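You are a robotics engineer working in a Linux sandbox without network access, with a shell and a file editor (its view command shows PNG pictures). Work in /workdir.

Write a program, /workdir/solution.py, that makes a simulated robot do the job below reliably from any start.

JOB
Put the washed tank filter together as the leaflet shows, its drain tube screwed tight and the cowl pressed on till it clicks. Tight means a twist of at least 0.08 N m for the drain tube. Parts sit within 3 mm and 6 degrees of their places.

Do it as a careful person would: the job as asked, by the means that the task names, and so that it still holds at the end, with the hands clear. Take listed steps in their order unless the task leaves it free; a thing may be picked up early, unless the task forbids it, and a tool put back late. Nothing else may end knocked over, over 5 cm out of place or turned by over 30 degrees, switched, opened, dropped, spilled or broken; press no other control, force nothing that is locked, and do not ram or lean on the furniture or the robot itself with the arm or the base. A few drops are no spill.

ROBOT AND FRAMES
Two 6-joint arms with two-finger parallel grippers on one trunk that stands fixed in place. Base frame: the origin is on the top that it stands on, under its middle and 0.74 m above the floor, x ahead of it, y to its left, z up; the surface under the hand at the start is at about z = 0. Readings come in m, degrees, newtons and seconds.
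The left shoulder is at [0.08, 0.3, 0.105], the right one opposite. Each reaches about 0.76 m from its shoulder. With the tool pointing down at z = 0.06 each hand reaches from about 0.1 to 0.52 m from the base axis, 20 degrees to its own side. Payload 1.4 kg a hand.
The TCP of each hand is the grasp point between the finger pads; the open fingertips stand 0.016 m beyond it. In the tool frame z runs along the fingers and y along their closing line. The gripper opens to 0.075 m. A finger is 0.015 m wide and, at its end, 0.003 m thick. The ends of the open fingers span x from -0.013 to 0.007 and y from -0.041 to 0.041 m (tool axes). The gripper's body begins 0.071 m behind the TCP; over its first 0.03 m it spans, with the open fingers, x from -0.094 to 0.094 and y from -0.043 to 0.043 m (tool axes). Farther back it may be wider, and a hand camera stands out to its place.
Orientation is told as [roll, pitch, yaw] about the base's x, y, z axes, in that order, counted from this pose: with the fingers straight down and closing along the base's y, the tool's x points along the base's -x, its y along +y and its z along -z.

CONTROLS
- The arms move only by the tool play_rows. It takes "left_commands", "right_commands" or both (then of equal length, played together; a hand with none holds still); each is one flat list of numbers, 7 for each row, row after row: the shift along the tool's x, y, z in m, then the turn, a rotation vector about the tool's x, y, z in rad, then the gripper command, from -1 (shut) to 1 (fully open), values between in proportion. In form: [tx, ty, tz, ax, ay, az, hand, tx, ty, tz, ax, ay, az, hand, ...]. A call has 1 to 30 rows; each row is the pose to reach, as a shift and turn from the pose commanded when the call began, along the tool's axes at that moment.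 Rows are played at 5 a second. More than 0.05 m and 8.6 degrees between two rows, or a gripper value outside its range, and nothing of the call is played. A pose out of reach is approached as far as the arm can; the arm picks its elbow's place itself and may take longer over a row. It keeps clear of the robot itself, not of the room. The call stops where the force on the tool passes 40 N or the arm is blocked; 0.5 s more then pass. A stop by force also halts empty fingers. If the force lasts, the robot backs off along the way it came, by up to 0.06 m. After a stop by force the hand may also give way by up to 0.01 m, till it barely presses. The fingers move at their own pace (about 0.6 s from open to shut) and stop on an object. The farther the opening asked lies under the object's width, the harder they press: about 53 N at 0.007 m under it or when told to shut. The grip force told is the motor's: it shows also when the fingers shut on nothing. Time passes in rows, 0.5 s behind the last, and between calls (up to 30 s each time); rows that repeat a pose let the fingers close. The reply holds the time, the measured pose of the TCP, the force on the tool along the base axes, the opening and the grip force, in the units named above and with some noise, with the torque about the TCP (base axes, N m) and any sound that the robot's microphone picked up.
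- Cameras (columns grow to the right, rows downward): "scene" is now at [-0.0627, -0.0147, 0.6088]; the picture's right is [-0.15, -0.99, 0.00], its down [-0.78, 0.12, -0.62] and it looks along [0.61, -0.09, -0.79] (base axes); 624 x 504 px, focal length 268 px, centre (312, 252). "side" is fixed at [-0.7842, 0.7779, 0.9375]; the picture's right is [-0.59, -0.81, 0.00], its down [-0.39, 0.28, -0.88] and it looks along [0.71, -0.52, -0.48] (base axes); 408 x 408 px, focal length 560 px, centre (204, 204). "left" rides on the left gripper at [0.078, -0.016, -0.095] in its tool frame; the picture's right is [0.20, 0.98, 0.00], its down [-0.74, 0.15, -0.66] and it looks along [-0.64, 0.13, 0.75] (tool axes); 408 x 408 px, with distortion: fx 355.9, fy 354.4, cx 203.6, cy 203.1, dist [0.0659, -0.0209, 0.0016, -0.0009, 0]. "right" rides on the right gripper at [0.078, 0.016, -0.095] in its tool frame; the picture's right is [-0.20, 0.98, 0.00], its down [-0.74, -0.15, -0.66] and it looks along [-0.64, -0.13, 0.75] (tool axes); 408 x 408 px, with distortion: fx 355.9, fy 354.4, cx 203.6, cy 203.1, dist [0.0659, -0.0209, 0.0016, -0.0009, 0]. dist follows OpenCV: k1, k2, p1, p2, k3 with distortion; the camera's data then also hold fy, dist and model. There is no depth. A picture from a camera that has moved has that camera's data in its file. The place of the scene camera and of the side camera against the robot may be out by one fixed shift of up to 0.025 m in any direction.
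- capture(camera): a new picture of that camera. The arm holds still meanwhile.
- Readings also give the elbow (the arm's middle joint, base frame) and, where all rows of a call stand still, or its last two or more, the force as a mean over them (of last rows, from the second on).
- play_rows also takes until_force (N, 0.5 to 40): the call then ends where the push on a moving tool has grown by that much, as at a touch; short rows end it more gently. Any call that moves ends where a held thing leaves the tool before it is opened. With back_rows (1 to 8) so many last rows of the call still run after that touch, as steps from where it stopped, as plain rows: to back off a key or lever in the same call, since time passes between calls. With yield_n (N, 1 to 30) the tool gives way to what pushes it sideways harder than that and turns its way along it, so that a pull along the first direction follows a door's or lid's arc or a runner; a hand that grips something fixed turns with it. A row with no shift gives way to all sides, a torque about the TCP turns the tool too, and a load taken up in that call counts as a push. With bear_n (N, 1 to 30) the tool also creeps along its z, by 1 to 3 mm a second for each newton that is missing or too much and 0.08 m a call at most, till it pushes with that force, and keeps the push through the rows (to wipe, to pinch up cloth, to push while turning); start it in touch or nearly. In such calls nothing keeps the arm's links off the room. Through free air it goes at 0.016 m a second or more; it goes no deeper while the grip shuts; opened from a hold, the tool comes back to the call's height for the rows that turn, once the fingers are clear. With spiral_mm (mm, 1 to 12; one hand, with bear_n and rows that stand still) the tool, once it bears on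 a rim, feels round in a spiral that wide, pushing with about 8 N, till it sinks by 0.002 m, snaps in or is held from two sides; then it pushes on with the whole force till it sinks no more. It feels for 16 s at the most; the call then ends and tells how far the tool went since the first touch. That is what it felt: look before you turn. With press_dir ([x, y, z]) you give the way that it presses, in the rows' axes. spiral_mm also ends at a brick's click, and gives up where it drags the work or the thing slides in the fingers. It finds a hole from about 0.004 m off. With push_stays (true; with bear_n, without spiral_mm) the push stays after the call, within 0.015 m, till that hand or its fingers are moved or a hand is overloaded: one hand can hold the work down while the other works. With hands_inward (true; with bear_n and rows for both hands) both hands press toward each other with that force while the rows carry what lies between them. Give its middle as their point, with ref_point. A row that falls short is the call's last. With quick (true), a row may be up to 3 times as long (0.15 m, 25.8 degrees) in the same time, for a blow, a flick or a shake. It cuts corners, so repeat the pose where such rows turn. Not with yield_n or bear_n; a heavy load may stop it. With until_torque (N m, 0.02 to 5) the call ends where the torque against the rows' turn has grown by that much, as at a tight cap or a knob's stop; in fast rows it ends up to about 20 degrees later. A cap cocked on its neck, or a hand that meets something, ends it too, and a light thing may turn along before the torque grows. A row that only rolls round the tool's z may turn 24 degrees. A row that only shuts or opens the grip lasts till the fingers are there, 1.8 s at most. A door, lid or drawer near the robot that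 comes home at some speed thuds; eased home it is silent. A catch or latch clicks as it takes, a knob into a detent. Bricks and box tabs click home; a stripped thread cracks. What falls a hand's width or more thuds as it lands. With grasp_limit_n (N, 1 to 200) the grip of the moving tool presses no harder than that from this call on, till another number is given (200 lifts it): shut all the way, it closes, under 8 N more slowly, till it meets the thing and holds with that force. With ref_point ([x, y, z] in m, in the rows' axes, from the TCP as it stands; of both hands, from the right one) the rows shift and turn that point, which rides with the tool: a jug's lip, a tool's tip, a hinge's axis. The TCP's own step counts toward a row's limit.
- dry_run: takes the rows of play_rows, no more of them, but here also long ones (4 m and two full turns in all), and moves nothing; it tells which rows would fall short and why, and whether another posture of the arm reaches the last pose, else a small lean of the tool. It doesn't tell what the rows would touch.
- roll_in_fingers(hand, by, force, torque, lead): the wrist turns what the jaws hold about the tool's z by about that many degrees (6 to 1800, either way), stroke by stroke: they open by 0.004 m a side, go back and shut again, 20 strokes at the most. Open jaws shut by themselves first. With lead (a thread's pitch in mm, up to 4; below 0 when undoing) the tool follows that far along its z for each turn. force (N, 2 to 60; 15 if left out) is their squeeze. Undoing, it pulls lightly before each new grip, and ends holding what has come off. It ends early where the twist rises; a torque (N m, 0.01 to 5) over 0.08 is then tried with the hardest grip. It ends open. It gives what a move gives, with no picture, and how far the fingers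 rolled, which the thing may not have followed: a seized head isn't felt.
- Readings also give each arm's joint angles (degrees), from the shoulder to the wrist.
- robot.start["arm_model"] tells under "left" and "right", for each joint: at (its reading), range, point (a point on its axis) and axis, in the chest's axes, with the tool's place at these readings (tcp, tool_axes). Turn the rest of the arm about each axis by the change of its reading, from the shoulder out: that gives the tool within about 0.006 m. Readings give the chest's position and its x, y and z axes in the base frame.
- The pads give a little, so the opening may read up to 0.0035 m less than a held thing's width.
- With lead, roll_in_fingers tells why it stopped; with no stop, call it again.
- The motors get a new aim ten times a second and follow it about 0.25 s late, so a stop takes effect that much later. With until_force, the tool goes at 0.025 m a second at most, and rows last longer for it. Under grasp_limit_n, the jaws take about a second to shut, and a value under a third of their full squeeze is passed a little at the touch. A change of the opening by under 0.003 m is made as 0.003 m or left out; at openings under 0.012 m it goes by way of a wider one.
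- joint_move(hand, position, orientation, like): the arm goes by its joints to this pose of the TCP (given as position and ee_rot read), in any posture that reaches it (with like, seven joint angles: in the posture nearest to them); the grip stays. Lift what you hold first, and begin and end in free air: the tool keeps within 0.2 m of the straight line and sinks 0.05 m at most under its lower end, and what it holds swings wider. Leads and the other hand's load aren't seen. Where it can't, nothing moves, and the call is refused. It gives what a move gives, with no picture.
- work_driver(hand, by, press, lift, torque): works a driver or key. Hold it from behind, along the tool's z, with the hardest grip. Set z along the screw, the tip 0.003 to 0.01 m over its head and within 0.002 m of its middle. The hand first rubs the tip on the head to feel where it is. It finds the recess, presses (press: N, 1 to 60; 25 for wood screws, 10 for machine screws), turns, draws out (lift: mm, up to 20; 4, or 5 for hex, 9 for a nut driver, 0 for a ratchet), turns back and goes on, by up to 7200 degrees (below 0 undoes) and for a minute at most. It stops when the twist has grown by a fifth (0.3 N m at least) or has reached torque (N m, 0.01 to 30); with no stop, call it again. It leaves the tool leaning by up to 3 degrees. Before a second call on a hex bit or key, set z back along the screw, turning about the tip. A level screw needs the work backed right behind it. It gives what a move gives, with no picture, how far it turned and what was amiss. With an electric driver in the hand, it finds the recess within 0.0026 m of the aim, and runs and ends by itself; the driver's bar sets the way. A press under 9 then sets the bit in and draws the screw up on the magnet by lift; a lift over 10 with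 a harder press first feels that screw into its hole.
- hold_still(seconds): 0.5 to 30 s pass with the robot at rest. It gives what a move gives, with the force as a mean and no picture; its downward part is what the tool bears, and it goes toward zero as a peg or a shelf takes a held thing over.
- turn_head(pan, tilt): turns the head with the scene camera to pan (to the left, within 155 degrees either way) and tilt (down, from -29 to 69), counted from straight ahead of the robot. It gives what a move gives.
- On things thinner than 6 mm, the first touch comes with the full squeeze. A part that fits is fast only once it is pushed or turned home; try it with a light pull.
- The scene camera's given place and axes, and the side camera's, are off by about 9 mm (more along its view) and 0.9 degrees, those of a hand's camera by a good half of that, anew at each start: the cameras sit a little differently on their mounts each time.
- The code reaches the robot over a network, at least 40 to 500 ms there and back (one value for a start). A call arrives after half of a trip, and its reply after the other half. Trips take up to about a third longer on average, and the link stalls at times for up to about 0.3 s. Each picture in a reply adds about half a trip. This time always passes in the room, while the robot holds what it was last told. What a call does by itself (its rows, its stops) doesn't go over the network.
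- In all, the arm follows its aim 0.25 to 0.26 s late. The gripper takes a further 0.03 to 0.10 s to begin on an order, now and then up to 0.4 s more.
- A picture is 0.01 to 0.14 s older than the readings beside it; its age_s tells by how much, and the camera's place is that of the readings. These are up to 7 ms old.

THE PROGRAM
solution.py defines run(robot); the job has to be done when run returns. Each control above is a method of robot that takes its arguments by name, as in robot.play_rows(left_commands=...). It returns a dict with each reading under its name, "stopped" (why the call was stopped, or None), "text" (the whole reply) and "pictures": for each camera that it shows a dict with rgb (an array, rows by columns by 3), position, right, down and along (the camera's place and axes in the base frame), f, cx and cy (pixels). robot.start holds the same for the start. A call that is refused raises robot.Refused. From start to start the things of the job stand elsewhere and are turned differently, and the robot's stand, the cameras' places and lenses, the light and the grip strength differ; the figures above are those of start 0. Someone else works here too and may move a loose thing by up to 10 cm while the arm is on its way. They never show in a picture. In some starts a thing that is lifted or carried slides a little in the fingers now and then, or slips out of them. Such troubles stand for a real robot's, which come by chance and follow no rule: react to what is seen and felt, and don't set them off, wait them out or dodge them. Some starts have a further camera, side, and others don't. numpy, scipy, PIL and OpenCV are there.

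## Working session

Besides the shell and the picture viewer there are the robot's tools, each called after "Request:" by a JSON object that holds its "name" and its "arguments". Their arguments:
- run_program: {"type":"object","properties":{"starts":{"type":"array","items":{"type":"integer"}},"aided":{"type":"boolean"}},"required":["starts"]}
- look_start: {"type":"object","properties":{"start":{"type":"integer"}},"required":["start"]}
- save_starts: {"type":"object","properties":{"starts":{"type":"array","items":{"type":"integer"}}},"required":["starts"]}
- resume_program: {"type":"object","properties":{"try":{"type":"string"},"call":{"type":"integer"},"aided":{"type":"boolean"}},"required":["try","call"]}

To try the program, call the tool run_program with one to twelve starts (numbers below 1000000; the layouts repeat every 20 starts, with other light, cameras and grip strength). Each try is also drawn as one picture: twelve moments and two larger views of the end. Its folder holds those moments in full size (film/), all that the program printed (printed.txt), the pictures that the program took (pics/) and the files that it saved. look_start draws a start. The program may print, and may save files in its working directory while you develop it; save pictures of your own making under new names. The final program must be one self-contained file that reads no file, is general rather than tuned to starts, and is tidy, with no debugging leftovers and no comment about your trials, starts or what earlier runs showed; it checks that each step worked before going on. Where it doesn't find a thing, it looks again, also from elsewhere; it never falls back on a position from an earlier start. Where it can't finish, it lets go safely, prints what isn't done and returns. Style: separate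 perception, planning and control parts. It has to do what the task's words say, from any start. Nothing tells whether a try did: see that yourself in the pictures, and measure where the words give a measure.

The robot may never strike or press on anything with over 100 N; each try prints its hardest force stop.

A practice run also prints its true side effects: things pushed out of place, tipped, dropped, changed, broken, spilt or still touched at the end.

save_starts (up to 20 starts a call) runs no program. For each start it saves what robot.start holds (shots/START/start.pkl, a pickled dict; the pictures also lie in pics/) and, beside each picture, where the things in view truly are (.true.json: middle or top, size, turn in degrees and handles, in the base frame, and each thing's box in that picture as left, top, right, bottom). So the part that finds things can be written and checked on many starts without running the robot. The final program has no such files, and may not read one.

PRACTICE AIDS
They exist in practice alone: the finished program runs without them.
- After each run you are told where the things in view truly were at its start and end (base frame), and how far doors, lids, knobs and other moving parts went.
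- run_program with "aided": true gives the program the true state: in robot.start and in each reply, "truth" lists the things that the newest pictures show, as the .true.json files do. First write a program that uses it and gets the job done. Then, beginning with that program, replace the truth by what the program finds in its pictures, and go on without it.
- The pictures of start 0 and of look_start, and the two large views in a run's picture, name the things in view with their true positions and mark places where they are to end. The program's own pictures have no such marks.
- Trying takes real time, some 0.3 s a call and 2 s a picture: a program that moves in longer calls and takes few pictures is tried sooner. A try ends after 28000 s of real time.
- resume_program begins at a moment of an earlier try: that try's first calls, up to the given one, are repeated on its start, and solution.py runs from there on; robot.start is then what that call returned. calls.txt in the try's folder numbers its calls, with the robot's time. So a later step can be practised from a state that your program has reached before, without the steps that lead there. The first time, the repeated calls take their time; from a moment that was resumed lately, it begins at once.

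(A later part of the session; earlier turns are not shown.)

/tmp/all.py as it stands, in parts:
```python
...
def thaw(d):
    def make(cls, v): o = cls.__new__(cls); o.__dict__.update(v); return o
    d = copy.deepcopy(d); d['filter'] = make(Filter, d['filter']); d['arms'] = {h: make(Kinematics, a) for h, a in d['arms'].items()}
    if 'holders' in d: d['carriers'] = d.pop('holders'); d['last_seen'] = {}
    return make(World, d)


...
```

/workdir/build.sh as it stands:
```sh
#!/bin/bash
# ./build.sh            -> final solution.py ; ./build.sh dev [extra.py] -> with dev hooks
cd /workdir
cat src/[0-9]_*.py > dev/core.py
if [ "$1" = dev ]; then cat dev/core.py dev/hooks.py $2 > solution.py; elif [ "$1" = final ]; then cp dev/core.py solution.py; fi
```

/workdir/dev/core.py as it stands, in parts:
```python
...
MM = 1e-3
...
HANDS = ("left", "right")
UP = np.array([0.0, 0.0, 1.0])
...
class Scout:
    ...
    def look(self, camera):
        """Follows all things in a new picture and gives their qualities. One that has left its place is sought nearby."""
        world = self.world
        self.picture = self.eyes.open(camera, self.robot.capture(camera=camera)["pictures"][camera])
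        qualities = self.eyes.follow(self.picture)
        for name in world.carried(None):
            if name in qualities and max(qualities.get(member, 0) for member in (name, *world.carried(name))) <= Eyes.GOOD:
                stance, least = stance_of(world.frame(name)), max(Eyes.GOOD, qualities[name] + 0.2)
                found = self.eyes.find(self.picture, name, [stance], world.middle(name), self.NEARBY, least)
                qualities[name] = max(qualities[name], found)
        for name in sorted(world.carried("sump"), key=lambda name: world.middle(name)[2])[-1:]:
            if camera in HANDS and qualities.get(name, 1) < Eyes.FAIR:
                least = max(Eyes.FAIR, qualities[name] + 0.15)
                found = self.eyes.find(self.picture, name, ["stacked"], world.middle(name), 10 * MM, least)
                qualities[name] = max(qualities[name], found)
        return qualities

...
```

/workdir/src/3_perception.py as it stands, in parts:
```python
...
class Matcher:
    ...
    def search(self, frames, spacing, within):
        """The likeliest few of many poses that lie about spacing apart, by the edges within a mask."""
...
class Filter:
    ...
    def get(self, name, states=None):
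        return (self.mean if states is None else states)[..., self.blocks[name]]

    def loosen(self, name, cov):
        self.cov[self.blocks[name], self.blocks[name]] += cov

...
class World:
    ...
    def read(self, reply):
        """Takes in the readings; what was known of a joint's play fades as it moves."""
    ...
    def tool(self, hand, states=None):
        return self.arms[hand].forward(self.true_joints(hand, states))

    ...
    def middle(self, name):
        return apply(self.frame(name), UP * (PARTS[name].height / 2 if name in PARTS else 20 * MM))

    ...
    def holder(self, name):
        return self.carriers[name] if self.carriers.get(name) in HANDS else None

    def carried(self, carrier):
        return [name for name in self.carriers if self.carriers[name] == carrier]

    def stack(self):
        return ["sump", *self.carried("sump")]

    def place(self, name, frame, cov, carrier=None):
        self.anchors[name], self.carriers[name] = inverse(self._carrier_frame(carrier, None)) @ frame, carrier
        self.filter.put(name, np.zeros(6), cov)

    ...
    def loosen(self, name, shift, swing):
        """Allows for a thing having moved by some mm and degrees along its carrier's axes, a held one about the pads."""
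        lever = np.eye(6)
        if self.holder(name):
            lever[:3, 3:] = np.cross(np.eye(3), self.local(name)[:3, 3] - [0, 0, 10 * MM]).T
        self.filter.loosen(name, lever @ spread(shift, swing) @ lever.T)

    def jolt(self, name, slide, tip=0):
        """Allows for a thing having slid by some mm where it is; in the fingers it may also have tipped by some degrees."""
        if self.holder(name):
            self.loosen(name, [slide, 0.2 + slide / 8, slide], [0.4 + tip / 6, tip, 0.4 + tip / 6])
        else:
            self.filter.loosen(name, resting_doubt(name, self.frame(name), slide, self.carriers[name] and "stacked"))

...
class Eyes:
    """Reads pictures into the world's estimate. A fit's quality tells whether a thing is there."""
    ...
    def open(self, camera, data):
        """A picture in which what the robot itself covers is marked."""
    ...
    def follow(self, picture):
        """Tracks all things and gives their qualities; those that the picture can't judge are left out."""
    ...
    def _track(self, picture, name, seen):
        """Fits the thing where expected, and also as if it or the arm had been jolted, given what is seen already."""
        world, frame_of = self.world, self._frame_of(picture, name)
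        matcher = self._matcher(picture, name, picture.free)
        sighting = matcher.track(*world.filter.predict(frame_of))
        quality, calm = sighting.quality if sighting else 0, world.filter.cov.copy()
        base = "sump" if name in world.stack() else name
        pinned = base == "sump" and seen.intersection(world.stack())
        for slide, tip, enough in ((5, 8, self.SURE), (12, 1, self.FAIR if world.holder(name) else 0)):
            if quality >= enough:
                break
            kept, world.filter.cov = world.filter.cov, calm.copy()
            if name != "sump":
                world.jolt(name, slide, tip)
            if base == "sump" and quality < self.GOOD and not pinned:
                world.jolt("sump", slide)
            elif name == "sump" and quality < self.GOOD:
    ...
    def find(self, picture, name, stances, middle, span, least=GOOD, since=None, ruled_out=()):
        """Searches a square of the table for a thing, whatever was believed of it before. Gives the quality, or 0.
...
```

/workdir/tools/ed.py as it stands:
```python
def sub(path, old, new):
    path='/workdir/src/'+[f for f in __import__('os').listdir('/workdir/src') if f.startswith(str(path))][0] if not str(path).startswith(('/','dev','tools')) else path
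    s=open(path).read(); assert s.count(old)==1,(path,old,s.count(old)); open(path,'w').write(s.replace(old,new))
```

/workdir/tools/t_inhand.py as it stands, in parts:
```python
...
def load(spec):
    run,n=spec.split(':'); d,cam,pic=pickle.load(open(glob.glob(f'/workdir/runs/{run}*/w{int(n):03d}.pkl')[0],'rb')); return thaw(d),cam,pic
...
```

```bash
cd /workdir && cat src/4_planning.py; cat dev/hooks.py | head -120; cat dev/drop.py
```

```text
# ======================================================================================
# Planning (all poses and joint angles are true ones, not readings)
# ======================================================================================

def block_skin(blocks, spacing):
    """Points on the faces of blocks."""
    points = []
    for corners in blocks.reshape(-1, 2, 2, 2, 3):
        counts = [int(np.linalg.norm(np.diff(corners, axis=k), axis=-1).max() / spacing) + 2 for k in range(3)]
        shares = [np.linspace([1, 0], [0, 1], count) for count in counts]
        inner = np.zeros(counts, bool)
        inner[1:-1, 1:-1, 1:-1] = True
        points.append(np.einsum("ia,jb,kc,abcx->ijkx", *shares, corners)[~inner])
    return np.concatenate(points)


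class Room:
    """How far one arm, with its fingers at some gap, stays from everything else.

    A part that is being handled is no obstacle; with carrying, it rides in the fingers. The arm is meant to come
    near the things named in near ("table" included), so the distances to them count several times. A tube that
    hasn't been found may be standing in its holder. The other arm is parked unless its posture is given.
    """

    PLENTY = 60 * MM
    TRAVEL_CLEARANCE = 20 * MM

    def __init__(self, world, hand, gap, handled=None, carrying=False, near=(), other_posture=None):
        self.world, self.hand, self.arm, self.near = world, hand, world.arms[hand], near
        fingers, body = gripper_blocks(hand, gap)
        self.points = np.concatenate([block_skin(fingers, 14 * MM), block_skin(body, 22 * MM)])
        self.extremes = np.concatenate([body.reshape(-1, 3), self.points[::11]])
        if carrying:
            self.points = np.concatenate([self.points, apply(world.local(handled), PARTS[handled].skin)])
        self.things = {name: world.frame(name) for name in world.carriers if name != handled}
        if world.knows("board") and not world.knows("tube"):
            self.things["tube"] = world.frame("board") @ pose(HOLDER.at + UP * BOARD.top)
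        other = other_hand(hand)
        if other_posture is None:
            other_posture = world.solve(other, parking_pose(world, other))[0]
        middles, radii = arm_balls(world.arms[other], other_posture)
        blocks = apply(world.arms[other].forward(other_posture), np.concatenate(gripper_blocks(other, world.gaps[other])))
        post = np.concatenate([np.linspace(low, high, 4, endpoint=False) for low, high in zip(HEAD_POST, HEAD_POST[1:])])
        self.balls = np.concatenate([middles, blocks.mean(1), post])
        self.radii = np.r_[radii, np.linalg.norm(np.ptp(blocks, axis=1), axis=1) / 2, 0.06, np.full(len(post) - 1, 0.035)]
        self.back, self.side = np.max([[0.25, 0.42], *map(self._far_corner, {handled, *SLABS} & {*world.carried(None)})], 0)

    def _far_corner(self, name):
        """The leaflet stands behind the work and other work lies beside it, so the room is taken to end there."""
        frame = self.world.frame(name)
        if name in PARTS:
            return np.abs(apply(frame, PARTS[name].skin)[:, :2]).max(0) + [10 * MM, 50 * MM]
        return np.abs(frame[:2, 3]) + 0.12

    def _weight(self, name):
        return 4 if name in self.near else 1

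    def clearance(self, joints):
        """The least distance at each posture."""
        flat = joints.reshape(-1, 6)
        batches = np.array_split(flat, len(flat) // 300 + 1)
        return np.concatenate([self._distances(batch).min(1) for batch in batches]).reshape(joints.shape[:-1])

    def _distances(self, joints):
        """For rows of joint angles, the distance to each obstacle."""
        own, own_radii = arm_balls(self.arm, joints)
        points = np.concatenate([apply(self.arm.forward(joints), self.points), own[:, 4:]], 1)
        radii = np.r_[np.zeros(len(self.points)), own_radii[4:]]
        x, y, z = np.moveaxis(points, -1, 0)
        behind = 0.94 * (self.back + 0.35 * z - x) + 30 * MM
        beside = np.maximum(self.side - np.abs(y), z - 0.1)
        distances = [(np.minimum(behind, beside) - radii).min(1), (z - radii).min(1) * self._weight("table")]
        for name, frame in self.things.items():
            reach = (0.15 if name in ("board", "tube") else 0.1) + self.PLENTY
            close = (x - frame[0, 3]) ** 2 + (y - frame[1, 3]) ** 2 + (z - frame[2, 3]) ** 2 < (reach + radii) ** 2
            local, free = apply(inverse(frame), points[close]), np.full(x.shape, self.PLENTY)
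            for shape in THINGS[name].shapes:
                weight = max(self._weight(name), self._weight("table") if isinstance(shape, Slab) else 1)
                free[close] = np.minimum(free[close], (shape.distance(local) - radii[close.nonzero()[1]]) * weight)
            distances.append(free.min(1))
        coarse = np.r_[0:len(self.points):7, len(self.points):points.shape[1]]
        robot = np.linalg.norm(points[:, coarse, None] - self.balls, axis=-1) - self.radii - radii[coarse, None]
        return np.minimum(np.column_stack([*distances, robot.min((1, 2)), self.own_clearance(joints)]), self.PLENTY)

    def own_clearance(self, joints):
        """How far the gripper stays from its own shoulder and upper arm at rows of joint angles."""
        middles, radii = arm_balls(self.arm, joints)
        points = apply(self.arm.forward(joints), self.extremes)
        return (np.linalg.norm(points[:, :, None] - middles[:, None, :6], axis=-1) - radii[:6]).min((1, 2)) + 5 * MM

    def route(self, start, goal):
        """Postures to pass through, on straight lines between joint angles, ending with the goal.

        Near a cramped end the way may be as cramped, but it never cuts into what that end is clear of.
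        """
        rng = np.random.default_rng(0)
        ends = self._distances(np.array([start, goal]))
        ends = np.minimum(ends, np.maximum(ends.min(1, keepdims=True), 5 * MM))
        options = [[goal]]
        for count, scatter in ((1, 0.15), (1, 0.3), (2, 0.2), (2, 0.4)):
            for _ in range(60):
                shares = np.sort(rng.random(count))[:, None]
                vias = start + shares * (goal - start) + rng.normal([0, -0.6, -0.3, 0, 0, 0], 1, (count, 6)) * scatter
                if self.arm.margin(vias).min() > 7 * DEG:
                    options.append([*vias, goal])
        paths = [self._sampled([start, *option]) for option in options]
        spots = [self.arm.forward(path)[:, :3, 3] for path in paths]
        runs = [np.r_[0, np.cumsum(np.linalg.norm(np.diff(spot, axis=0), axis=1))] for spot in spots]
        order = np.argsort([run[-1] + 0.002 * len(run) + 0.03 * len(option) for run, option in zip(runs, options)])
        for wanted in (self.TRAVEL_CLEARANCE, self.TRAVEL_CLEARANCE / 2):
            for i in order:
                growth = 0.1 * runs[i][:, None]
                need = np.minimum(wanted, np.minimum(ends[0] + growth, ends[1] + growth[-1] - growth) - MM)
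                if all((self._distances(paths[i][k::3]) >= need[k::3]).all() for k in (1, 0, 2) if k < len(need)):
                    return options[i]
        raise StepFailed("there is no clear way for the arm")

    @staticmethod
    def _sampled(postures):
        legs = [np.linspace(a, b, int(np.abs(b - a).max() / (2 * DEG)) + 2) for a, b in zip(postures, postures[1:])]
        return np.concatenate(legs)

    def appraise(self, frames, least=1.5 * MM, enough=14 * MM, push=0):
        """For rows of tool poses (options, stations): a cost for each option, infinite if it can't be done.

        At the first station the arm should be able to bear down with the push.
        """
        joints, margin = self.world.solve(self.hand, frames)
        margin, cost = margin.min(-1), np.full(len(frames), np.inf)
        fit = (margin > 4 * DEG) & (np.abs(np.diff(joints, axis=1)).max((1, 2), initial=0) < 60 * DEG)
        if fit.any():
            free = self.clearance(joints[fit]).min(-1)
            wrist = (joints[fit, 0, 4] / (45 * DEG)) ** 2 + (joints[fit, 0, 5] / (90 * DEG)) ** 2
            cramped = 8 * ramp(free, enough, 0) ** 2 + 2 * ramp(margin[fit], 14 * DEG, 4 * DEG) ** 2
            if push:
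                aims = self.arm.loaded(joints[fit, 0], push)
                cramped += np.maximum(0, -self.own_clearance(aims) / (2 * MM)) + np.maximum(0, 4 - self.arm.margin(aims) / DEG)
            cost[fit] = np.where(free > least, wrist + cramped, np.inf)
        return cost


# Where the fingertips take a part (mm over its foot), its width there, the grip (N), the tool's angles to the part's
# axis with the best first (below 0 with the tool rolled half round), and how far (mm) beside the axis the hold is.
Hold = namedtuple("Hold", "height width force tilts aside", defaults=[0])
ACROSS = (60, 70, 50, 80, 90, 100, 110, -90, -70, -110)
FROM_THE_FOOT = (135, 145, 125, 160, 175, -160, -140)
HOLDS = {
    "upright": {
        "seal": [Hold(4.5, 13, 14, (15, 5, 25, 35, 45), side) for side in (22.3, -22.3)],
        "mesh": [Hold(32, 58, 20, (12, 2, 22, 32, 45, 60)), Hold(48, 58, 20, (12, 22, 32, 45, 60))],
        "basket": [Hold(43.5, 58, 20, (12, 2, 22, 32, 45, 55))],
        "tube": [Hold(101, 30, 35, (22, 12, 32, 45, 60))],
        "cowl": [Hold(6, 34, 35, (15, 5, 25, 35, 45))],
    },
    "lying": {
        "seal": [Hold(5, 58, 10, ACROSS)],
        "mesh": [Hold(45, 58, 20, ACROSS), Hold(25, 58, 20, ACROSS)],
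        "basket": [Hold(46, 58, 20, ACROSS), Hold(25, 49, 20, ACROSS)],
        "tube": [Hold(110, 30, 35, ACROSS), *(Hold(height, 20, 35, (90, 75, 105, -90)) for height in (78, 55, 30))],
        "cowl": [Hold(10, 34, 35, ACROSS)],
    },
    "inverted": {
        "seal": [Hold(5, 58, 10, FROM_THE_FOOT)],
        "mesh": [Hold(30, 58, 20, FROM_THE_FOOT)],
        "basket": [Hold(25, 49, 20, FROM_THE_FOOT)],
        "tube": [Hold(30, 20, 35, FROM_THE_FOOT)],
        "cowl": [Hold(10, 34, 35, FROM_THE_FOOT)],
    },
}
# The pushes (N) that are tried in turn until a part is down on its seat; the parts are in the leaflet's order.
PUSHES = {"seal": (3,), "mesh": (6, 10), "basket": (6, 10), "tube": (4, 8), "cowl": (20, 30, 38)}
# These two are measured from the foot of the sump; on the seal, the force is a push.
KNURL = Hold(124, 30, 15, (12, 22, 32))
SEAL_TOP = Hold(20, 40, 35, (0, 6, 12))

Grasp = namedtuple("Grasp", "cost hand tool width force")
NO_GRASP = Grasp(np.inf, None, None, 0, 0)
# Where a part is let go, the openings that its foot enters on the way down, from the top, and the cost of going on.
Seat = namedtuple("Seat", "frame mouths onward", defaults=[0])

SPIN_STEP = 8 * DEG
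SPINS = spun(np.arange(45) * SPIN_STEP)
APPROACH = 55 * MM
LIFT = 35 * MM
HOVER = 22 * MM


def backed(frames, distance):
    return frames @ pose([0, 0, -distance])


def opening_for(width):
    return min(FULL_GAP, width + 17 * MM)


def holding_pose(hold, tilt, beyond=0.0):
    """The tool in the part's frame, with the fingertips some way beyond the part's axis."""
    return backed(pose([0, hold.aside * MM, hold.height * MM], about(1, -tilt * DEG) @ FINGERS_DOWN), FINGERTIP - beyond)


def reach_cost(world, hand, frame):
    return 4 * np.linalg.norm(world.arms[hand].base[:2] - frame[:2, 3])


def level(world, name, height):
    """The upright frame on a thing's axis, some mm over its foot."""
    return pose(apply(world.frame(name), UP * height * MM))


def seat_of(world, name):
    rest, *mouths = {"seal": [("sump", 26.5), ("sump", 28)],
                     "mesh": [("sump", 20.5), ("sump", 28)],
                     "basket": [("mesh", 29), ("mesh", 70)],
                     "tube": [("sump", 20.5), ("basket", 51), ("basket", 3), ("sump", 28)],
                     "cowl": [("tube", 127), ("tube", 138)]}[name]
    return Seat(level(world, *rest), [level(world, *mouth) for mouth in mouths])


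def placing_costs(world, hand, name, in_hand, opening, seat):
    """For each spin of the part about its axis: the cost of lowering it onto a seat and leaving it there."""
    depth = seat.mouths[0][2, 3] - seat.frame[2, 3] if seat.mouths else 0
    tools = seat.frame @ SPINS @ inverse(in_hand)
    stations = np.stack([*(raised(tools, height) for height in (2 * MM, depth / 2 + MM, depth + HOVER)), backed(tools, APPROACH)], 1)
    room = Room(world, hand, opening, name, near=world.stack() if seat.mouths else ["table"])
    return room.appraise(stations, enough=20 * MM, push=PUSHES[name][-1] if seat.mouths else 0)


def plan_grasp(world, name, frame, seats, failed=()):
    """The best hand and hold to pick a part at a frame and bring it to one of the seats, and that seat.

    Grasps like those that failed before cost more.
    """
    stance, options = stance_of(frame), [(NO_GRASP, None)]
    for hand in HANDS if seats else ():
        for rank, hold in enumerate(HOLDS[stance][name]):
            opening = opening_for(hold.width * MM)
            room = Room(world, hand, opening, name, near=["table", *(world.stack() if world.carriers[name] else [])])
            for place, tilt in enumerate(hold.tilts):
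                tool = holding_pose(hold, tilt, 0 if stance == "upright" else 7 * MM)
                at = frame @ SPINS @ tool
                picking = room.appraise(np.stack([at, backed(at, APPROACH / 2), backed(at, APPROACH), raised(at, LIFT)], 1))
                for other, tried in failed:
                    picking += 3 * (other == hand) * (np.linalg.norm(difference(at, tried)[:, 3:], axis=1) < 25 * DEG)
                for seat in seats if np.isfinite(picking.min()) else ():
                    cost = picking.min() + placing_costs(world, hand, name, inverse(tool), opening, seat).min()
                    cost += 0.35 * place + 1.5 * rank + reach_cost(world, hand, seat.frame) + seat.onward
                    grasp = Grasp(cost, hand, SPINS[picking.argmin()] @ tool, hold.width * MM, hold.force)
                    options.append((grasp, seat))
    return min(options, key=lambda option: option[0].cost)


def free_spots(world, name, count):
    """Level spots with room around them for a part, the nearest to it and to the middle of the table first."""
    spots, radius = table_grid(world, TABLE_MIDDLE, 0.3, 20 * MM), max(PARTS[name].height / 2, PARTS[name].radius) + 10 * MM
    spots = spots[(spots[:, 0] > 0.1 + radius) & (spots[:, 0] < world.frame("board")[0, 3] + 0.08)]
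    rims = world.support(spots[:, None] + radius * SPINS[::3, :3, 0])
    spots = (spots + np.outer(rims[:, 0], UP))[np.ptp(rims, axis=1) == 0]
    room = np.min([shape.distance(apply(inverse(world.frame(other)), spots + 15 * MM * UP)) - radius
                   for other in world.carriers if other != name
                   for shape in THINGS[other].shapes if not isinstance(shape, Slab)], 0)
    cost = np.linalg.norm(spots - world.frame(name)[:3, 3], axis=1) + np.linalg.norm(spots - [0.28, -0.03, 0], axis=1)
    cost, chosen = cost + 0.5 * ramp(room, 70 * MM, 0) ** 2 + 10 * (room < 10 * MM), []
    for _ in range(count):
        chosen.append(spots[cost.argmin()])
        cost = cost + 5 * (np.linalg.norm(spots - chosen[-1], axis=1) < radius + 30 * MM)
    return chosen


def resting_seats(name, spot):
    """The ways to leave a part on a spot; the tube doesn't stand safely and the seal doesn't stay on its edge."""
    upright = [] if name == "tube" else [pose(spot)]
    lying = [] if name == "seal" else pose(spot, about(2, np.arange(8) * 45 * DEG)) @ resting_bodies(name, "lying")
    return [Seat(frame, []) for frame in (*upright, *lying)]


def plan_next_move(world, name, failed):
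    """A grasp and a seat for a part: its own seat, or else a rest from which that is easier to get to.

    An upturned part may have to be moved into the open as it is, and be let go a little over the table to get it on its side.
    """
    frame, home = world.frame(name), seat_of(world, name)
    move = plan_grasp(world, name, frame, [home], failed)
    for rank, spot in enumerate(free_spots(world, name, 8)):
        if move[0].cost < (np.inf if stance_of(frame) == "upright" else 12 + 2 * rank):
            break
        rests = [rest._replace(onward=min(plan_grasp(world, name, rest.frame, [home])[0].cost, 40) + 2)
                 for rest in resting_seats(name, spot)]
        if stance_of(frame) == "inverted":
            rests += [Seat(raised(rest.frame, 15 * MM), [], rest.onward + 5) for rest in rests]
            rests += [Seat(pose(spot) @ resting_bodies(name, "inverted")[0], [], 80)]
        move = min(move, plan_grasp(world, name, frame, rests, failed), key=lambda option: option[0].cost)
    if not np.isfinite(move[0].cost):
        raise StepFailed(f"no hand can take the {name} where it is and bring it to its place")
    return move


def plan_rest(world, name, opening):
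    """A tool pose at which a held part can be let go out of the way, on the table or else as little over it as can be."""
    for height in np.arange(0, 50, 12) * MM:
        seats = [seat for spot in free_spots(world, name, 8) for seat in resting_seats(name, spot + height * UP)]
        costs = np.array([placing_costs(world, world.holder(name), name, world.local(name), opening, seat)
                          + 3 * (stance_of(seat.frame) == "lying") for seat in seats])
        if np.isfinite(costs.min()):
            seat, spin = np.unravel_index(costs.argmin(), costs.shape)
            return seats[seat].frame @ SPINS[spin] @ inverse(world.local(name))
    raise StepFailed(f"there is no place to put the {name} down")


def plan_tamping(world, across):
    """A hand, and its pose over the sump's middle with both fingertips on the seal, across an earlier pose if given."""
    options = []
    for hand in HANDS:
        room = Room(world, hand, SEAL_TOP.width * MM, "seal", near=["sump"])
        for place, tilt in enumerate(SEAL_TOP.tilts):
            tools = SPINS @ holding_pose(SEAL_TOP, tilt)
            at = level(world, "sump", 0) @ tools
            cost = room.appraise(np.stack([raised(at, 14 * MM), raised(at, APPROACH)], 1), push=1.3 * SEAL_TOP.force)
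            cost += place + reach_cost(world, hand, at[0])
            cost += 0 if across is None else 3 * (tools[:, :3, 1] @ across[:3, 1]) ** 2
            options.append((cost.min(), hand, tools[cost.argmin()]))
    cost, hand, tool = min(options, key=lambda option: option[0])
    if not np.isfinite(cost):
        raise StepFailed("no hand can press on the seal")
    return hand, tool


def plan_strokes(world):
    """A hand for screwing the tube in, its pose over the sump's middle halfway through a stroke, and the stroke's angle."""
    options, axis = [], level(world, "sump", 0)
    for hand in HANDS:
        room = Room(world, hand, opening_for(KNURL.width * MM), "tube", near=world.stack())
        for place, tilt in enumerate(KNURL.tilts):
            tools = SPINS @ holding_pose(KNURL, tilt, 4 * MM)
            costs = room.appraise(np.stack([axis @ tools, raised(axis @ tools, -3 * MM)], 1))
            approach = room.appraise(backed(axis @ tools, APPROACH)[:, None])
            for half in (7, 5, 3):
                cost = np.mean([approach, *(np.roll(costs, step) for step in range(-half, half + 1))], 0)
                cost += 0.35 * place + 10 / half + reach_cost(world, hand, axis)
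                options.append((cost.min(), hand, tools[cost.argmin()], 2 * half * SPIN_STEP))
    cost, *strokes = min(options, key=lambda option: option[0])
    if not np.isfinite(cost):
        raise StepFailed("no hand can turn the tube")
    return strokes


def plan_view(world, hand, spot, distance, bearing=0.0):
    """A tool pose from which the hand's camera has a spot above its fingers, seen from about this bearing, or None."""
    arm, mount = world.arms[hand], CAMERA_MOUNTS[hand]
    ahead = np.arctan2(*(spot - arm.base)[1::-1])
    choices = np.meshgrid(np.arange(-90, 91, 15) * DEG, np.arange(-20, 41, 10) * DEG, [0.8, 1, 1.2, 1.5])
    swings, tilts, ranges = (choice.ravel() for choice in choices)
    rotations = about(2, ahead + swings) @ about(1, -tilts) @ FINGERS_DOWN
    sight = apply(mount, np.outer(ranges * distance, unit(np.array([0, -0.22, 1]))))
    tools = pose(spot - np.einsum("nij,nj->ni", rotations, sight), rotations)
    cost = Room(world, hand, world.gaps[hand]).appraise(tools[:, None], least=15 * MM, enough=Room.PLENTY)
    cost += 3 * (swings - bearing) ** 2 + 4 * (tilts + 0.1) ** 2 + 8 * (ranges - 1) ** 2
    return tools[cost.argmin()] if np.isfinite(cost.min()) else None


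def parking_pose(world, hand):
    """Drawn back on the arm's own side, clear of the work and of the scene camera's view."""
    base = world.arms[hand].base
    heading = about(2, np.sign(base[1]) * 12 * DEG)
    return pose(base * [1, 1, 0] + heading @ [0.2, 0, 0.19], heading @ about(1, -25 * DEG) @ FINGERS_DOWN)


# ---------------- development hooks (not part of the final program) ----------------
import pickle, time, re
np.set_printoptions(precision=2, suppress=True, linewidth=200)
DBG = dict(draw=[], quiet=False)


def _wrap(cls, name):
    def deco(f):
        orig = getattr(cls, name)
        setattr(cls, name, lambda self, *a, **k: f(orig, self, *a, **k))
    return deco


def thing_name(thing):
    return next((n for n, t in THINGS.items() if t is thing), 'fingers' if len(thing.shapes) == 1 else 'stack')


def _note(self, s, kind):
    if s is not None:
        o = self.in_view(self.outline(s.frame, self.others), s.frame)
        if len(o.points):
            px, nm = self.picture.draw(o, s.frame)
            DBG['draw'].append((thing_name(self.thing), kind, s, px, self.picture.agreement(px[None], nm[None])[0]))
    return s


@_wrap(Matcher, 'track')
def _(orig, self, *a, **k): return _note(self, orig(self, *a, **k), 't')


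@_wrap(Eyes, '_track')
def _(orig, self, picture, name, placed):  
    n = len(DBG['draw']); DBG['last'] = None
    out = orig(self, picture, name, placed)
    new = DBG['draw'][n:]
    keep = [d for d in new if d[2] is DBG['last']]
    if keep and keep[0] is not new[0]: keep = [(keep[0][0] + '!(%.2f)' % new[0][2].quality,) + keep[0][1:]]
    DBG['draw'][n:] = keep
    return out


@_wrap(Eyes, '_accept')
def _(orig, self, f, s):
    DBG['last'] = s
    return orig(self, f, s)


@_wrap(Eyes, 'find')
def _(orig, self, picture, name, stances, middle, span, *a, **k):
    t = time.process_time(); q = orig(self, picture, name, stances, middle, span, *a, **k); w = self.world
    if q:
        m = self._matcher(picture, name, picture.free); f = self._frame_of(picture, name)(None)
        _note(m, Sighting(f, 0, 0, q, 0, 0), 'S')
    if not DBG['quiet']:
        print('   #%d find %s %s in %s span %.2f -> q%.2f %s (%.1fs)' % (LOG['n'], name, ','.join(s[:2] for s in stances), picture.camera, span, q, fmt(w.frame(name)) if q else '', time.process_time() - t))
    if 'job' in LOG and not LOG.get('looking'):
        keep = list(DBG['draw']); cv2.imwrite('v%03d_%s_f.jpg' % (LOG['n'], picture.camera), overlay(picture, 1.5 if picture.camera in HANDS else 1.2)[0], [1, 92]); DBG['draw'] = keep
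    return q


def overlay(picture, k=1.5, crop=None):
    im = (np.clip(picture.rgb[:, :, ::-1] * 200, 0, 255) * (0.6 + 0.4 * picture.free[..., None])).astype(np.uint8)
    im = cv2.resize(im, None, fx=k, fy=k, interpolation=cv2.INTER_CUBIC)
    text = []
    for name, kind, s, px, ag in DBG['draw']:
        ok = s.quality > Eyes.GOOD and s.surprise < 60
        for (u, v), a in zip(px, ag):
            cv2.circle(im, (int(((u + .5) * k - .5) * 16), int(((v + .5) * k - .5) * 16)), 13, (0, 0, 255) if not ok else (0, 255, 0) if a > .4 else (255, 0, 255), -1, cv2.LINE_AA, 4)
        text.append('%s%s q%.2f n%d s%.0f' % (name, '*' if kind == 'S' else '', s.quality, len(px), s.surprise))
    if crop is not None: im = im[int(crop[1] * k):int(crop[3] * k), int(crop[0] * k):int(crop[2] * k)].copy()
    for i, t in enumerate(text): cv2.putText(im, t, (4, im.shape[0] - 6 - 14 * i), 0, .45, (0, 255, 255), 1, cv2.LINE_AA)
    DBG['draw'] = []
    return im, ' | '.join(text)


def fmt(frame, ref=None):
    f = frame if ref is None else inverse(ref) @ frame
    return '%s axis %s' % (f[:3, 3] * 1e3, f[:2, 2] / DEG if f[2, 2] > .7 else f[:3, 2])


def freeze(w):
    d = copy.deepcopy(vars(w)); d['filter'] = vars(d['filter']); d['arms'] = {h: vars(a) for h, a in d['arms'].items()}
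    return d


def thaw(d):
    def make(cls, v): o = cls.__new__(cls); o.__dict__.update(v); return o
    d = copy.deepcopy(d); d['filter'] = make(Filter, d['filter']); d['arms'] = {h: make(Kinematics, a) for h, a in d['arms'].items()}
    if 'holders' in d: d['carriers'] = d.pop('holders'); d['last_seen'] = {}
    return make(World, d)


LOG = dict(calls=[], looks=0, n=0, t0=time.time())


class Spy:
    def __init__(s, robot): s._r = robot; s.start = robot.start; s.Refused = robot.Refused
    def __getattr__(s, name):
        def call(**k):
            try: r = getattr(s._r, name)(**k)
            finally: LOG['n'] += 1
            LOG['calls'].append((name, k, {a: b for a, b in r.items() if a != 'pictures'}))
            if name == 'capture': LOG['pic'] = r['pictures'][k['camera']]
            elif r.get('stopped') or r.get('heard'):
                print('   #%d %s %s -> STOP %s | HEARD %s' % (LOG['n'], name, {a: b for a, b in k.items() if 'commands' not in a}, r.get('stopped'), r.get('heard')))
            return r
        return call


@_wrap(Job, '__init__')
def _(orig, self, robot):
    LOG['job'] = self; orig(self, Spy(robot))


@_wrap(Scout, 'look')
def _(orig, self, camera):
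    w = self.world; a = w.tool(camera) if camera in HANDS else None; DBG['draw'] = []; before = freeze(w)
    LOG['looking'] = True; out = orig(self, camera); LOG['looks'] += 1; LOG['looking'] = False
# dev only: lets parts fall in mid-carry, to practise the recovery
DROP = dict(rng=None, seen=set(), left=None)


@_wrap(Job, 'pick')
def _(orig, self, name, grasp):
    if DROP['rng'] is None: DROP['rng'] = np.random.default_rng(int(abs(self.world.joints['left'].sum() + self.world.frame('sump')[0, 3]) * 1e7) % 100000)
    DROP['left'] = int(DROP['rng'].integers(3, 22)) if name not in DROP['seen'] and DROP['rng'].random() < 0.5 else None
    DROP['seen'].add(name)
    return orig(self, name, grasp)


@_wrap(Arm, '_call')
def _(orig, self, aims, **k):
    if DROP['left'] is not None and not k and self.pinch is not None and self.world.carried(self.hand):
        if max(DROP["left"], 0) < len(aims) - 1:
            n, DROP["left"] = max(DROP["left"], 0), None
            name = self.world.carried(self.hand)[0]
            orig(self, aims[:n + 1])
            pinch, self.pinch, self.grip = self.pinch, None, min(1, 2 * (self.gap + .012) / FULL_GAP - 1)
            orig(self, aims[n + 1:n + 2].repeat(2, 0))
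            print('Setback: (injected drop of the %s from %s)' % (name, fmt(self.world.frame(name))))
            self.pinch, self.grip = pinch, -1.0
            return orig(self, np.array([self.aim] * 6))
        DROP['left'] -= len(aims)
    return orig(self, aims, **k)
```

```bash
cd /workdir && cat tools/t_look.py tools/ld.py; sed -n 120,200p dev/hooks.py; grep -h "Setback" runs/02[4-9]_*/printed.txt runs/036_*/printed.txt | sed 's/^#[0-9]* //' | sed 's/from.*//' | sort | uniq -c | sort -rn | head -30
```

```text
# t_look.py run:n...  replay Scout.look with the present code
exec(open('/workdir/tools/ld.py').read())
import sys,glob,os
os.chdir('/tmp')
class R:
    def capture(s,camera): return dict(pictures={camera:s.pic})
for spec in sys.argv[1:]:
    run,n=spec.split(':'); d,cam,pic=pickle.load(open(glob.glob(f'/workdir/runs/{run}*/w{int(n):03d}.pkl')[0],'rb'))
    w=thaw(d); r=R(); r.pic=pic; LOG['pic']=pic; LOG['n']=int(n); s=Scout(r,w,{}); s.look(cam)
import os
exec(compile(open('/workdir/dev/core.py').read()+open('/workdir/dev/hooks.py').read(),'/tmp/all.py','exec'))
open('/tmp/all.py','w').write(open('/workdir/dev/core.py').read()+open('/workdir/dev/hooks.py').read())
def sheet(ims,cols,path='/tmp/s.png'):
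    h=max(i.shape[0] for i in ims); w=max(i.shape[1] for i in ims)
    ims=[np.pad(i,((0,h-i.shape[0]),(0,w-i.shape[1]),(0,0))) for i in ims]
    while len(ims)%cols: ims.append(np.zeros_like(ims[0]))
    cv2.imwrite(path,np.vstack([np.hstack(ims[i:i+cols]) for i in range(0,len(ims),cols)]))
def plot(x,y,title='',c=None,size=(260,240),line=False):
    x,y=np.asarray(x,float),np.asarray(y,float); W,H=size; im=np.full((H,W,3),255,np.uint8)
    lo=np.array([x.min(),y.min()]); hi=np.array([x.max(),y.max()]); pad=(hi-lo)*.06+1e-9; lo-=pad; hi+=pad
    P=lambda a,b:(int(30+(a-lo[0])/(hi[0]-lo[0])*(W-34)),int(H-16-(b-lo[1])/(hi[1]-lo[1])*(H-32)))
    for k in (0,1):
        s=10**np.floor(np.log10((hi[k]-lo[k])/2.5)); s*=max(m for m in (1,2,5) if s*m<=(hi[k]-lo[k])/2.5)
        for v in np.arange(np.ceil(lo[k]/s)*s,hi[k],s):
            a,b=(P(v,lo[1]),P(v,hi[1])) if k==0 else (P(lo[0],v),P(hi[0],v))
            cv2.line(im,a,b,(120,)*3 if abs(v)<s/9 else (220,)*3); cv2.putText(im,'%.3g'%(round(v/s)*s),(a[0]-8,H-4) if k==0 else (0,a[1]+3),0,.33,(0,0,0),1,cv2.LINE_AA)
    for i in range(len(x)):
        col=(0,0,0) if c is None else [(255,0,0),(0,160,0),(0,0,255),(200,0,200),(0,160,200)][int(c[i])%5]
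        cv2.circle(im,P(x[i],y[i]),2,col,-1,cv2.LINE_AA)
        if line and i: cv2.line(im,P(x[i-1],y[i-1]),P(x[i],y[i]),(150,)*3)
    cv2.putText(im,title,(34,12),0,.42,(0,0,200),1,cv2.LINE_AA); return im
    LOG['looking'] = True; out = orig(self, camera); LOG['looks'] += 1; LOG['looking'] = False
    im, tx = overlay(self.picture, 1.5 if camera in HANDS else 1.2); cv2.imwrite('v%03d_%s.jpg' % (LOG['n'], camera), im, [1, 88])
    pickle.dump((before, camera, LOG['pic']), open('w%03d.pkl' % LOG['n'], 'wb'))
    print('  #%d look %s corr %s: %s' % (LOG['n'], camera, None if a is None else difference(w.tool(camera), a)[:3] * 1e3, tx))
    for n in PARTS:
        if w.knows(n) and w.knows('sump') and w.carriers[n] and (n in out or w.holder(n)) and camera in HANDS:
            print('       %s on sump %s' % (n, fmt(w.frame(n), level(w, 'sump', 0))), ('in hand ' + fmt(w.local(n))) if w.holder(n) else '')
    return out


@_wrap(Arm, '_call')
def _(orig, self, aims, **k):
    q0, a0 = self.world.joints[self.hand].copy(), self.aim.copy()
    out = orig(self, aims, **k)
    LOG.setdefault('plays', []).append(dict(hand=self.hand, q0=q0, a0=a0, aims=np.array(aims), q1=self.world.joints[self.hand].copy(), ok=out, k=k, held=self.world.carried(self.hand), n=LOG['n']))
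    if LOG.get('pressing'):
        r = self.reply; print('     pressed: tip', (self.fingertips - self.world.frame('sump')[:3, 3]) * 1e3, 'F', r.get(self.hand + '_mean force'), r[self.hand + '_ft_force'], 'T', r[self.hand + '_wrist_torque'], 'lag', (self.aim - self.world.joints[self.hand]) / DEG)
    return out


def _trace(name):
    @_wrap(Arm, name)
    def _(orig, self, *a, **k):
        LOG['depth'] = LOG.get('depth', 0) + 1; n0 = LOG['n']; LOG['pressing'] = name == 'press'
        try: out = orig(self, *a, **k)
        finally: LOG['depth'] -= 1
        if not LOG['depth']:
            r, h = self.reply, self.hand; g = a[0] if a and np.shape(a[0]) == (4, 4) and name != 'swing' else None
            print('  #%d %s %s(%d)%s' % (LOG['n'], h, name, LOG['n'] - n0, '' if out is None else ' -> %s' % out), 'at', self.tool[:3, 3] * 1e3, '' if g is None else 'miss %s' % (difference(self.tool, g) * np.r_[[1e3] * 3, [1 / DEG] * 3]),
                  'F', r[h + '_ft_force'], 'Tz', r[h + '_wrist_torque'][2], 'gap %.1f' % (self.gap * 1e3), r[h + '_grip_force'])
        return out


for _n in ('travel', 'move', 'settle', 'open', 'grasp', 'press', 'swing'): _trace(_n)
_plan_next_move, _plan_strokes, _plan_tamping = plan_next_move, plan_strokes, plan_tamping


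def plan_next_move(world, name, *a, **k):
    t = time.process_time(); g, seat = _plan_next_move(world, name, *a, **k); T = world.frame(name) @ g.tool
    print('GRASP', name, stance_of(world.frame(name)), g.hand, 'cost %.1f' % g.cost, 'tilt %.0f' % (np.arccos(-g.tool[2, 2]) / DEG), 'h %.0f' % (apply(g.tool, [0, 0, FINGERTIP])[2] * 1e3), 'q', (world.arms[g.hand].solve(T)[0] / DEG).round(),
          'home' if seat.mouths else 'REST ' + fmt(seat.frame), '%.1fs' % (time.process_time() - t))
    return g, seat


def plan_strokes(world):
    h, tool, angle = _plan_strokes(world)
    print('STROKES', h, 'tilt %.0f' % (np.arccos(-tool[2, 2]) / DEG), 'angle %.0f' % (angle / DEG), 'q', (world.arms[h].solve(level(world, 'sump', 0) @ tool)[0] / DEG).round())
    return h, tool, angle


def plan_tamping(world, across):
    h, tool = _plan_tamping(world, across)
    print('TAMP', h, 'tilt %.0f' % (np.arccos(-tool[2, 2]) / DEG), 'q', (world.arms[h].solve(level(world, 'sump', 0) @ tool)[0] / DEG).round())
    return h, tool


def _announce(cls, name, save=False):
    @_wrap(cls, name)
    def _(orig, self, *a, **k):
        print('== #%d %s %s  (%.0fs)' % (LOG['n'], name, a[0] if a and isinstance(a[0], str) else '', time.time() - LOG['t0']))
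        if save: checkpoint(LOG['job'], name)
        out = orig(self, *a, **k)
        if out is not None: print('== #%d %s -> %s' % (LOG['n'], name, out))
        return out


for _n in ('fit', 'recover', 'tamp_seal', 'screw_tube', 'put'): _announce(Job, _n, True)
for _n in ('nip', 'leave', 'enter'): _announce(Job, _n)
_announce(Scout, 'locate')


def checkpoint(job, tag=''):
    arms = {h: {k: v for k, v in vars(a).items() if k not in ('robot', 'world', 'kinematics', 'reply')} for h, a in job.arms.items()}
    rest = {k: v for k, v in vars(job).items() if isinstance(v, (set, list, int, float, str, bool, np.bool_))}
    pickle.dump((freeze(job.world), arms, rest, job.scout.oriented), open('ck%03d.pkl' % LOG['n'], 'wb'))


def resume(robot, run, n):
    import glob
    w, arms, rest, oriented = pickle.load(open(glob.glob('/workdir/runs/%s*/ck%03d.pkl' % (run, n))[0], 'rb'))
    job = Job.__new__(Job); spy = Spy(robot); job.world = thaw(w); vars(job).update(rest); LOG['n'] = n; LOG['job'] = job
     27 Setback: the part slipped out of the fingers
     21 Setback: the left arm was at the end of its reach
     13 Setback: there is no place to put the tube down
     13 Setback: row 1 steps farther than a row can; nothing moved
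      8 Setback: the cowl is not where it was
      8 Setback: (injected drop of the basket 
      7 Setback: the mesh is not where it was
      7 Setback: something holds the left hand back
      7 Setback: no hand can take the cowl where it is and bring it to its place
      7 Setback: (injected drop of the mesh 
      6 Setback: the tube is not where it was
      6 Setback: (injected drop of the tube 
      5 Setback: the basket is not where it was
      4 Setback: the seal is not where it was
      3 Setback: (injected drop of the cowl 
      2 Setback: the sump is not where it was
      2 Setback: the seal can't be put in as it is held
      2 Setback: (injected drop of the seal 
      1 Setback: the tube doesn't go into its opening
      1 Setback: the cowl doesn't go home
      1 Setback: no hand can take the seal where it is and bring it to its place
      1 Setback: f 8 [ 0.09  0.06 35.28] [-1.8, -0.1, 13.4] [0.11, -0.02, 0.04] None
      1 Setback: f 6 [-0.12 -0.16 35.57] [-0.7, -0.5, 11.0] [0.12, 0.01, 0.03] None
      1 Setback: f 4 [ 0.11  0.09 35.78] [0.2, -1.2, 10.8] [0.21, 0.05, -0.01] None
      1 Setback: f 32 [-3.35  2.87 18.29] [1.1, -3.1, 28.2] [0.22, -0.05, 0.03] None
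      1 Setback: f 30 [-3.2   2.75 18.57] [0.2, -0.6, 25.8] [0.15, -0.05, -0.01] None
      1 Setback: f 28 [-2.22  1.78 19.22] [-0.8, 0.3, 23.6] [0.07, 0.02, -0.04] None
      1 Setback: f 26 [-2.03  1.83 19.51] [2.5, -1.2, 23.9] [0.17, 0.08, -0.05] None
      1 Setback: f 24 [-1.39  1.71 20.39] [-0.1, -0.9, 21.5] [0.2, -0.09, -0.02] None
      1 Setback: f 22 [-1.61  1.47 20.71] [0.1, -0.2, 18.6] [0.12, -0.03, -0.03] None
```

```bash
cd /workdir && rm -rf /tmp/src_before037 && cp -r src /tmp/src_before037 && cat > /tmp/cases.py <<'EOF'
import re,glob,os
out=[]
for d in sorted(glob.glob('/workdir/runs/02[4-9]_*')+glob.glob('/workdir/runs/03*')):
    try: L=open(d+'/trace.txt').read().splitlines()
    except: continue
    for i,l in enumerate(L):
        m=re.match(r'\s+#(\d+) look (left|right)',l)
        if not m: continue
        held=[x.split()[0] for x in L[i+1:i+6] if 'in hand' in x and not any(y.lstrip().startswith('#') for y in L[i+1:L.index(x,i)])]
        for h in held:
            k=re.search(h+r'(?:!\(([\d.]+)\))? q([\d.]+)',l)
            if k and float(k[1] or k[2])<0.4 and os.path.exists(f'{d}/w{int(m[1]):03d}.pkl'): out.append(f'{os.path.basename(d)}:{m[1]}:{h}')
print(' '.join(out))
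EOF
python3 /tmp/cases.py > /tmp/cases.txt; wc -w /tmp/cases.txt
cat > tools/t_held.py <<'EOF'
# t_held.py run:n:name...  how a held part is tracked with the present code
exec(open('/workdir/tools/ld.py').read())
import sys,glob,os
os.chdir('/tmp')
for spec in sys.argv[1:]:
    run,n,name=spec.split(':'); d,cam,pic=pickle.load(open(glob.glob(f'/workdir/runs/{run}*/w{int(n):03d}.pkl')[0],'rb'))
    w=thaw(d); e=Eyes(w); a=w.middle(name); q=e.follow(e.open(cam,pic))
    print(spec,'q %.2f'%q.get(name,-1),((w.middle(name)-a)*1e3).round(0))
EOF
./build.sh >/dev/null; python3 tools/t_held.py $(cat /tmp/cases.txt) > /tmp/held_before.txt 2>&1
python3 - <<'EOF'
exec(open('/workdir/tools/ed.py').read())
sub(3,'''        """Allows for a thing having slid by some mm where it is; in the fingers it may also have tipped by some degrees."""
        if self.holder(name):
            self.loosen(name, [slide, 0.2 + slide / 8, slide], [0.4 + tip / 6, tip, 0.4 + tip / 6])
        else:
''','''        """Allows for a thing having slid by some mm where it is.

        In the fingers it may also have tipped by some degrees, and it slides far only up or down.
        """
        if self.holder(name):
            near = min(slide, 5)
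            self.loosen(name, [near, 0.2 + near / 8, near], [0.4 + tip / 6, tip, 0.4 + tip / 6])
            far = np.r_[(slide - near) * MM * UP @ self.tool(self.holder(name))[:3, :3], 0, 0, 0]
            self.filter.loosen(name, np.outer(far, far))
        elif self.carriers[name] and name != self.topmost():
            self.loosen(name, [1.5, 1.5, 1.2], 1.5)
        else:
''')
sub(3,'''        return ["sump", *self.carried("sump")]
''','''        return ["sump", *self.carried("sump")]

    def topmost(self):
        return max(self.carried("sump"), key=lambda name: self.middle(name)[2], default=None)
''')
sub(3,'(12, 1, self.FAIR if world.holder(name) else 0)','(23, 2, self.FAIR if world.holder(name) else 0)')
sub(5,'''        for name in sorted(world.carried("sump"), key=lambda name: world.middle(name)[2])[-1:]:
            if camera in HANDS and qualities.get(name, 1) < Eyes.FAIR:
                least = max(Eyes.FAIR, qualities[name] + 0.15)
                found = self.eyes.find(self.picture, name, ["stacked"], world.middle(name), 10 * MM, least)
                qualities[name] = max(qualities[name], found)
''','''        top = world.topmost()
        if camera in HANDS and qualities.get(top, 1) < Eyes.FAIR:
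            least = max(Eyes.FAIR, qualities[top] + 0.15)
            found = self.eyes.find(self.picture, top, ["stacked"], world.middle(top), 10 * MM, least)
            qualities[top] = max(qualities[top], found)
''')
EOF
./build.sh >/dev/null; python3 tools/t_held.py $(cat /tmp/cases.txt) > /tmp/held_after.txt 2>&1; paste /tmp/held_before.txt <(cut -d' ' -f2- /tmp/held_after.txt) | column -t -s$'\t'
```

```text
25 /tmp/cases.txtbash: column: command not found
```

```bash
cd /workdir && paste /tmp/held_before.txt <(cut -d' ' -f2- /tmp/held_after.txt)
```

```text
025_start45:81:mesh q 0.74 [-2.  2. -9.]	q 0.74 [-2.  2. -9.]
025_start56:90:mesh q 0.66 [ 0. -0. -5.]	q 0.66 [ 0. -0. -5.]
026_start61:24:seal q 0.55 [-6.  0. -7.]	q 0.55 [-6.  0. -7.]
026_start61:152:tube q 0.10 [ 0.  0. -0.]	q 0.10 [ 0.  0. -0.]
026_start61:154:tube q 0.16 [-1.  0. -0.]	q 0.16 [-1.  0. -0.]
026_start61:176:tube q 0.44 [ -2. -23. -13.]	q 0.00 [0. 0. 0.]
026_start61:184:tube q 0.25 [0. 0. 0.]	q 0.25 [0. 0. 0.]
028_start65:137:mesh q 0.67 [ 0.  2. -8.]	q 0.67 [ 0.  2. -8.]
028_start68:100:mesh q 0.75 [ -1.  -0. -11.]	q 0.75 [ -1.  -0. -11.]
028_start69:77:mesh q 0.39 [0. 0. 0.]	q 0.61 [  0.   2. -30.]
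028_start69:83:mesh q 0.48 [ -3.   1. -10.]	q 0.48 [ -3.   1. -10.]
028_start69:91:mesh q 0.55 [ -3.   2. -17.]	q 0.55 [ -3.   2. -17.]
028_start73:86:mesh q 0.44 [-0. -5. 12.]	q 0.57 [ -3.   3. -36.]
028_start73:91:mesh q 0.52 [ 7. -5.  5.]	q 0.52 [ 7. -5.  5.]
028_start73:102:mesh q 0.58 [ 1. -2.  2.]	q 0.58 [ 1. -2.  2.]
028_start74:76:mesh q 0.25 [-0. -1.  0.]	q 0.49 [ -2.   1. -34.]
028_start74:83:mesh q 0.36 [0. 0. 1.]	q 0.36 [0. 0. 1.]
028_start74:85:mesh q 0.63 [ -5.   2. -15.]	q 0.63 [ -5.   2. -15.]
028_start81:82:mesh q 0.62 [ -2.   0. -14.]	q 0.62 [ -2.   0. -14.]
031_start68:181:mesh q 0.54 [-2. -1. -8.]	q 0.54 [-2. -1. -8.]
035_start79:399:cowl q 0.69 [-0. -1. -8.]	q 0.69 [-0. -1. -8.]
035_start79:436:cowl q 0.71 [ 0. -1. -7.]	q 0.71 [ 0. -1. -7.]
036_start104:114:mesh q 0.25 [-0. -0.  1.]	q 0.25 [-0. -0.  1.]
036_start104:121:mesh q 0.63 [ -5.   5. -33.]	q 0.47 [ 2. -1. 15.]
036_start104:123:mesh q 0.59 [ 2. -0. -1.]	q 0.59 [ 2. -0. -1.]
```

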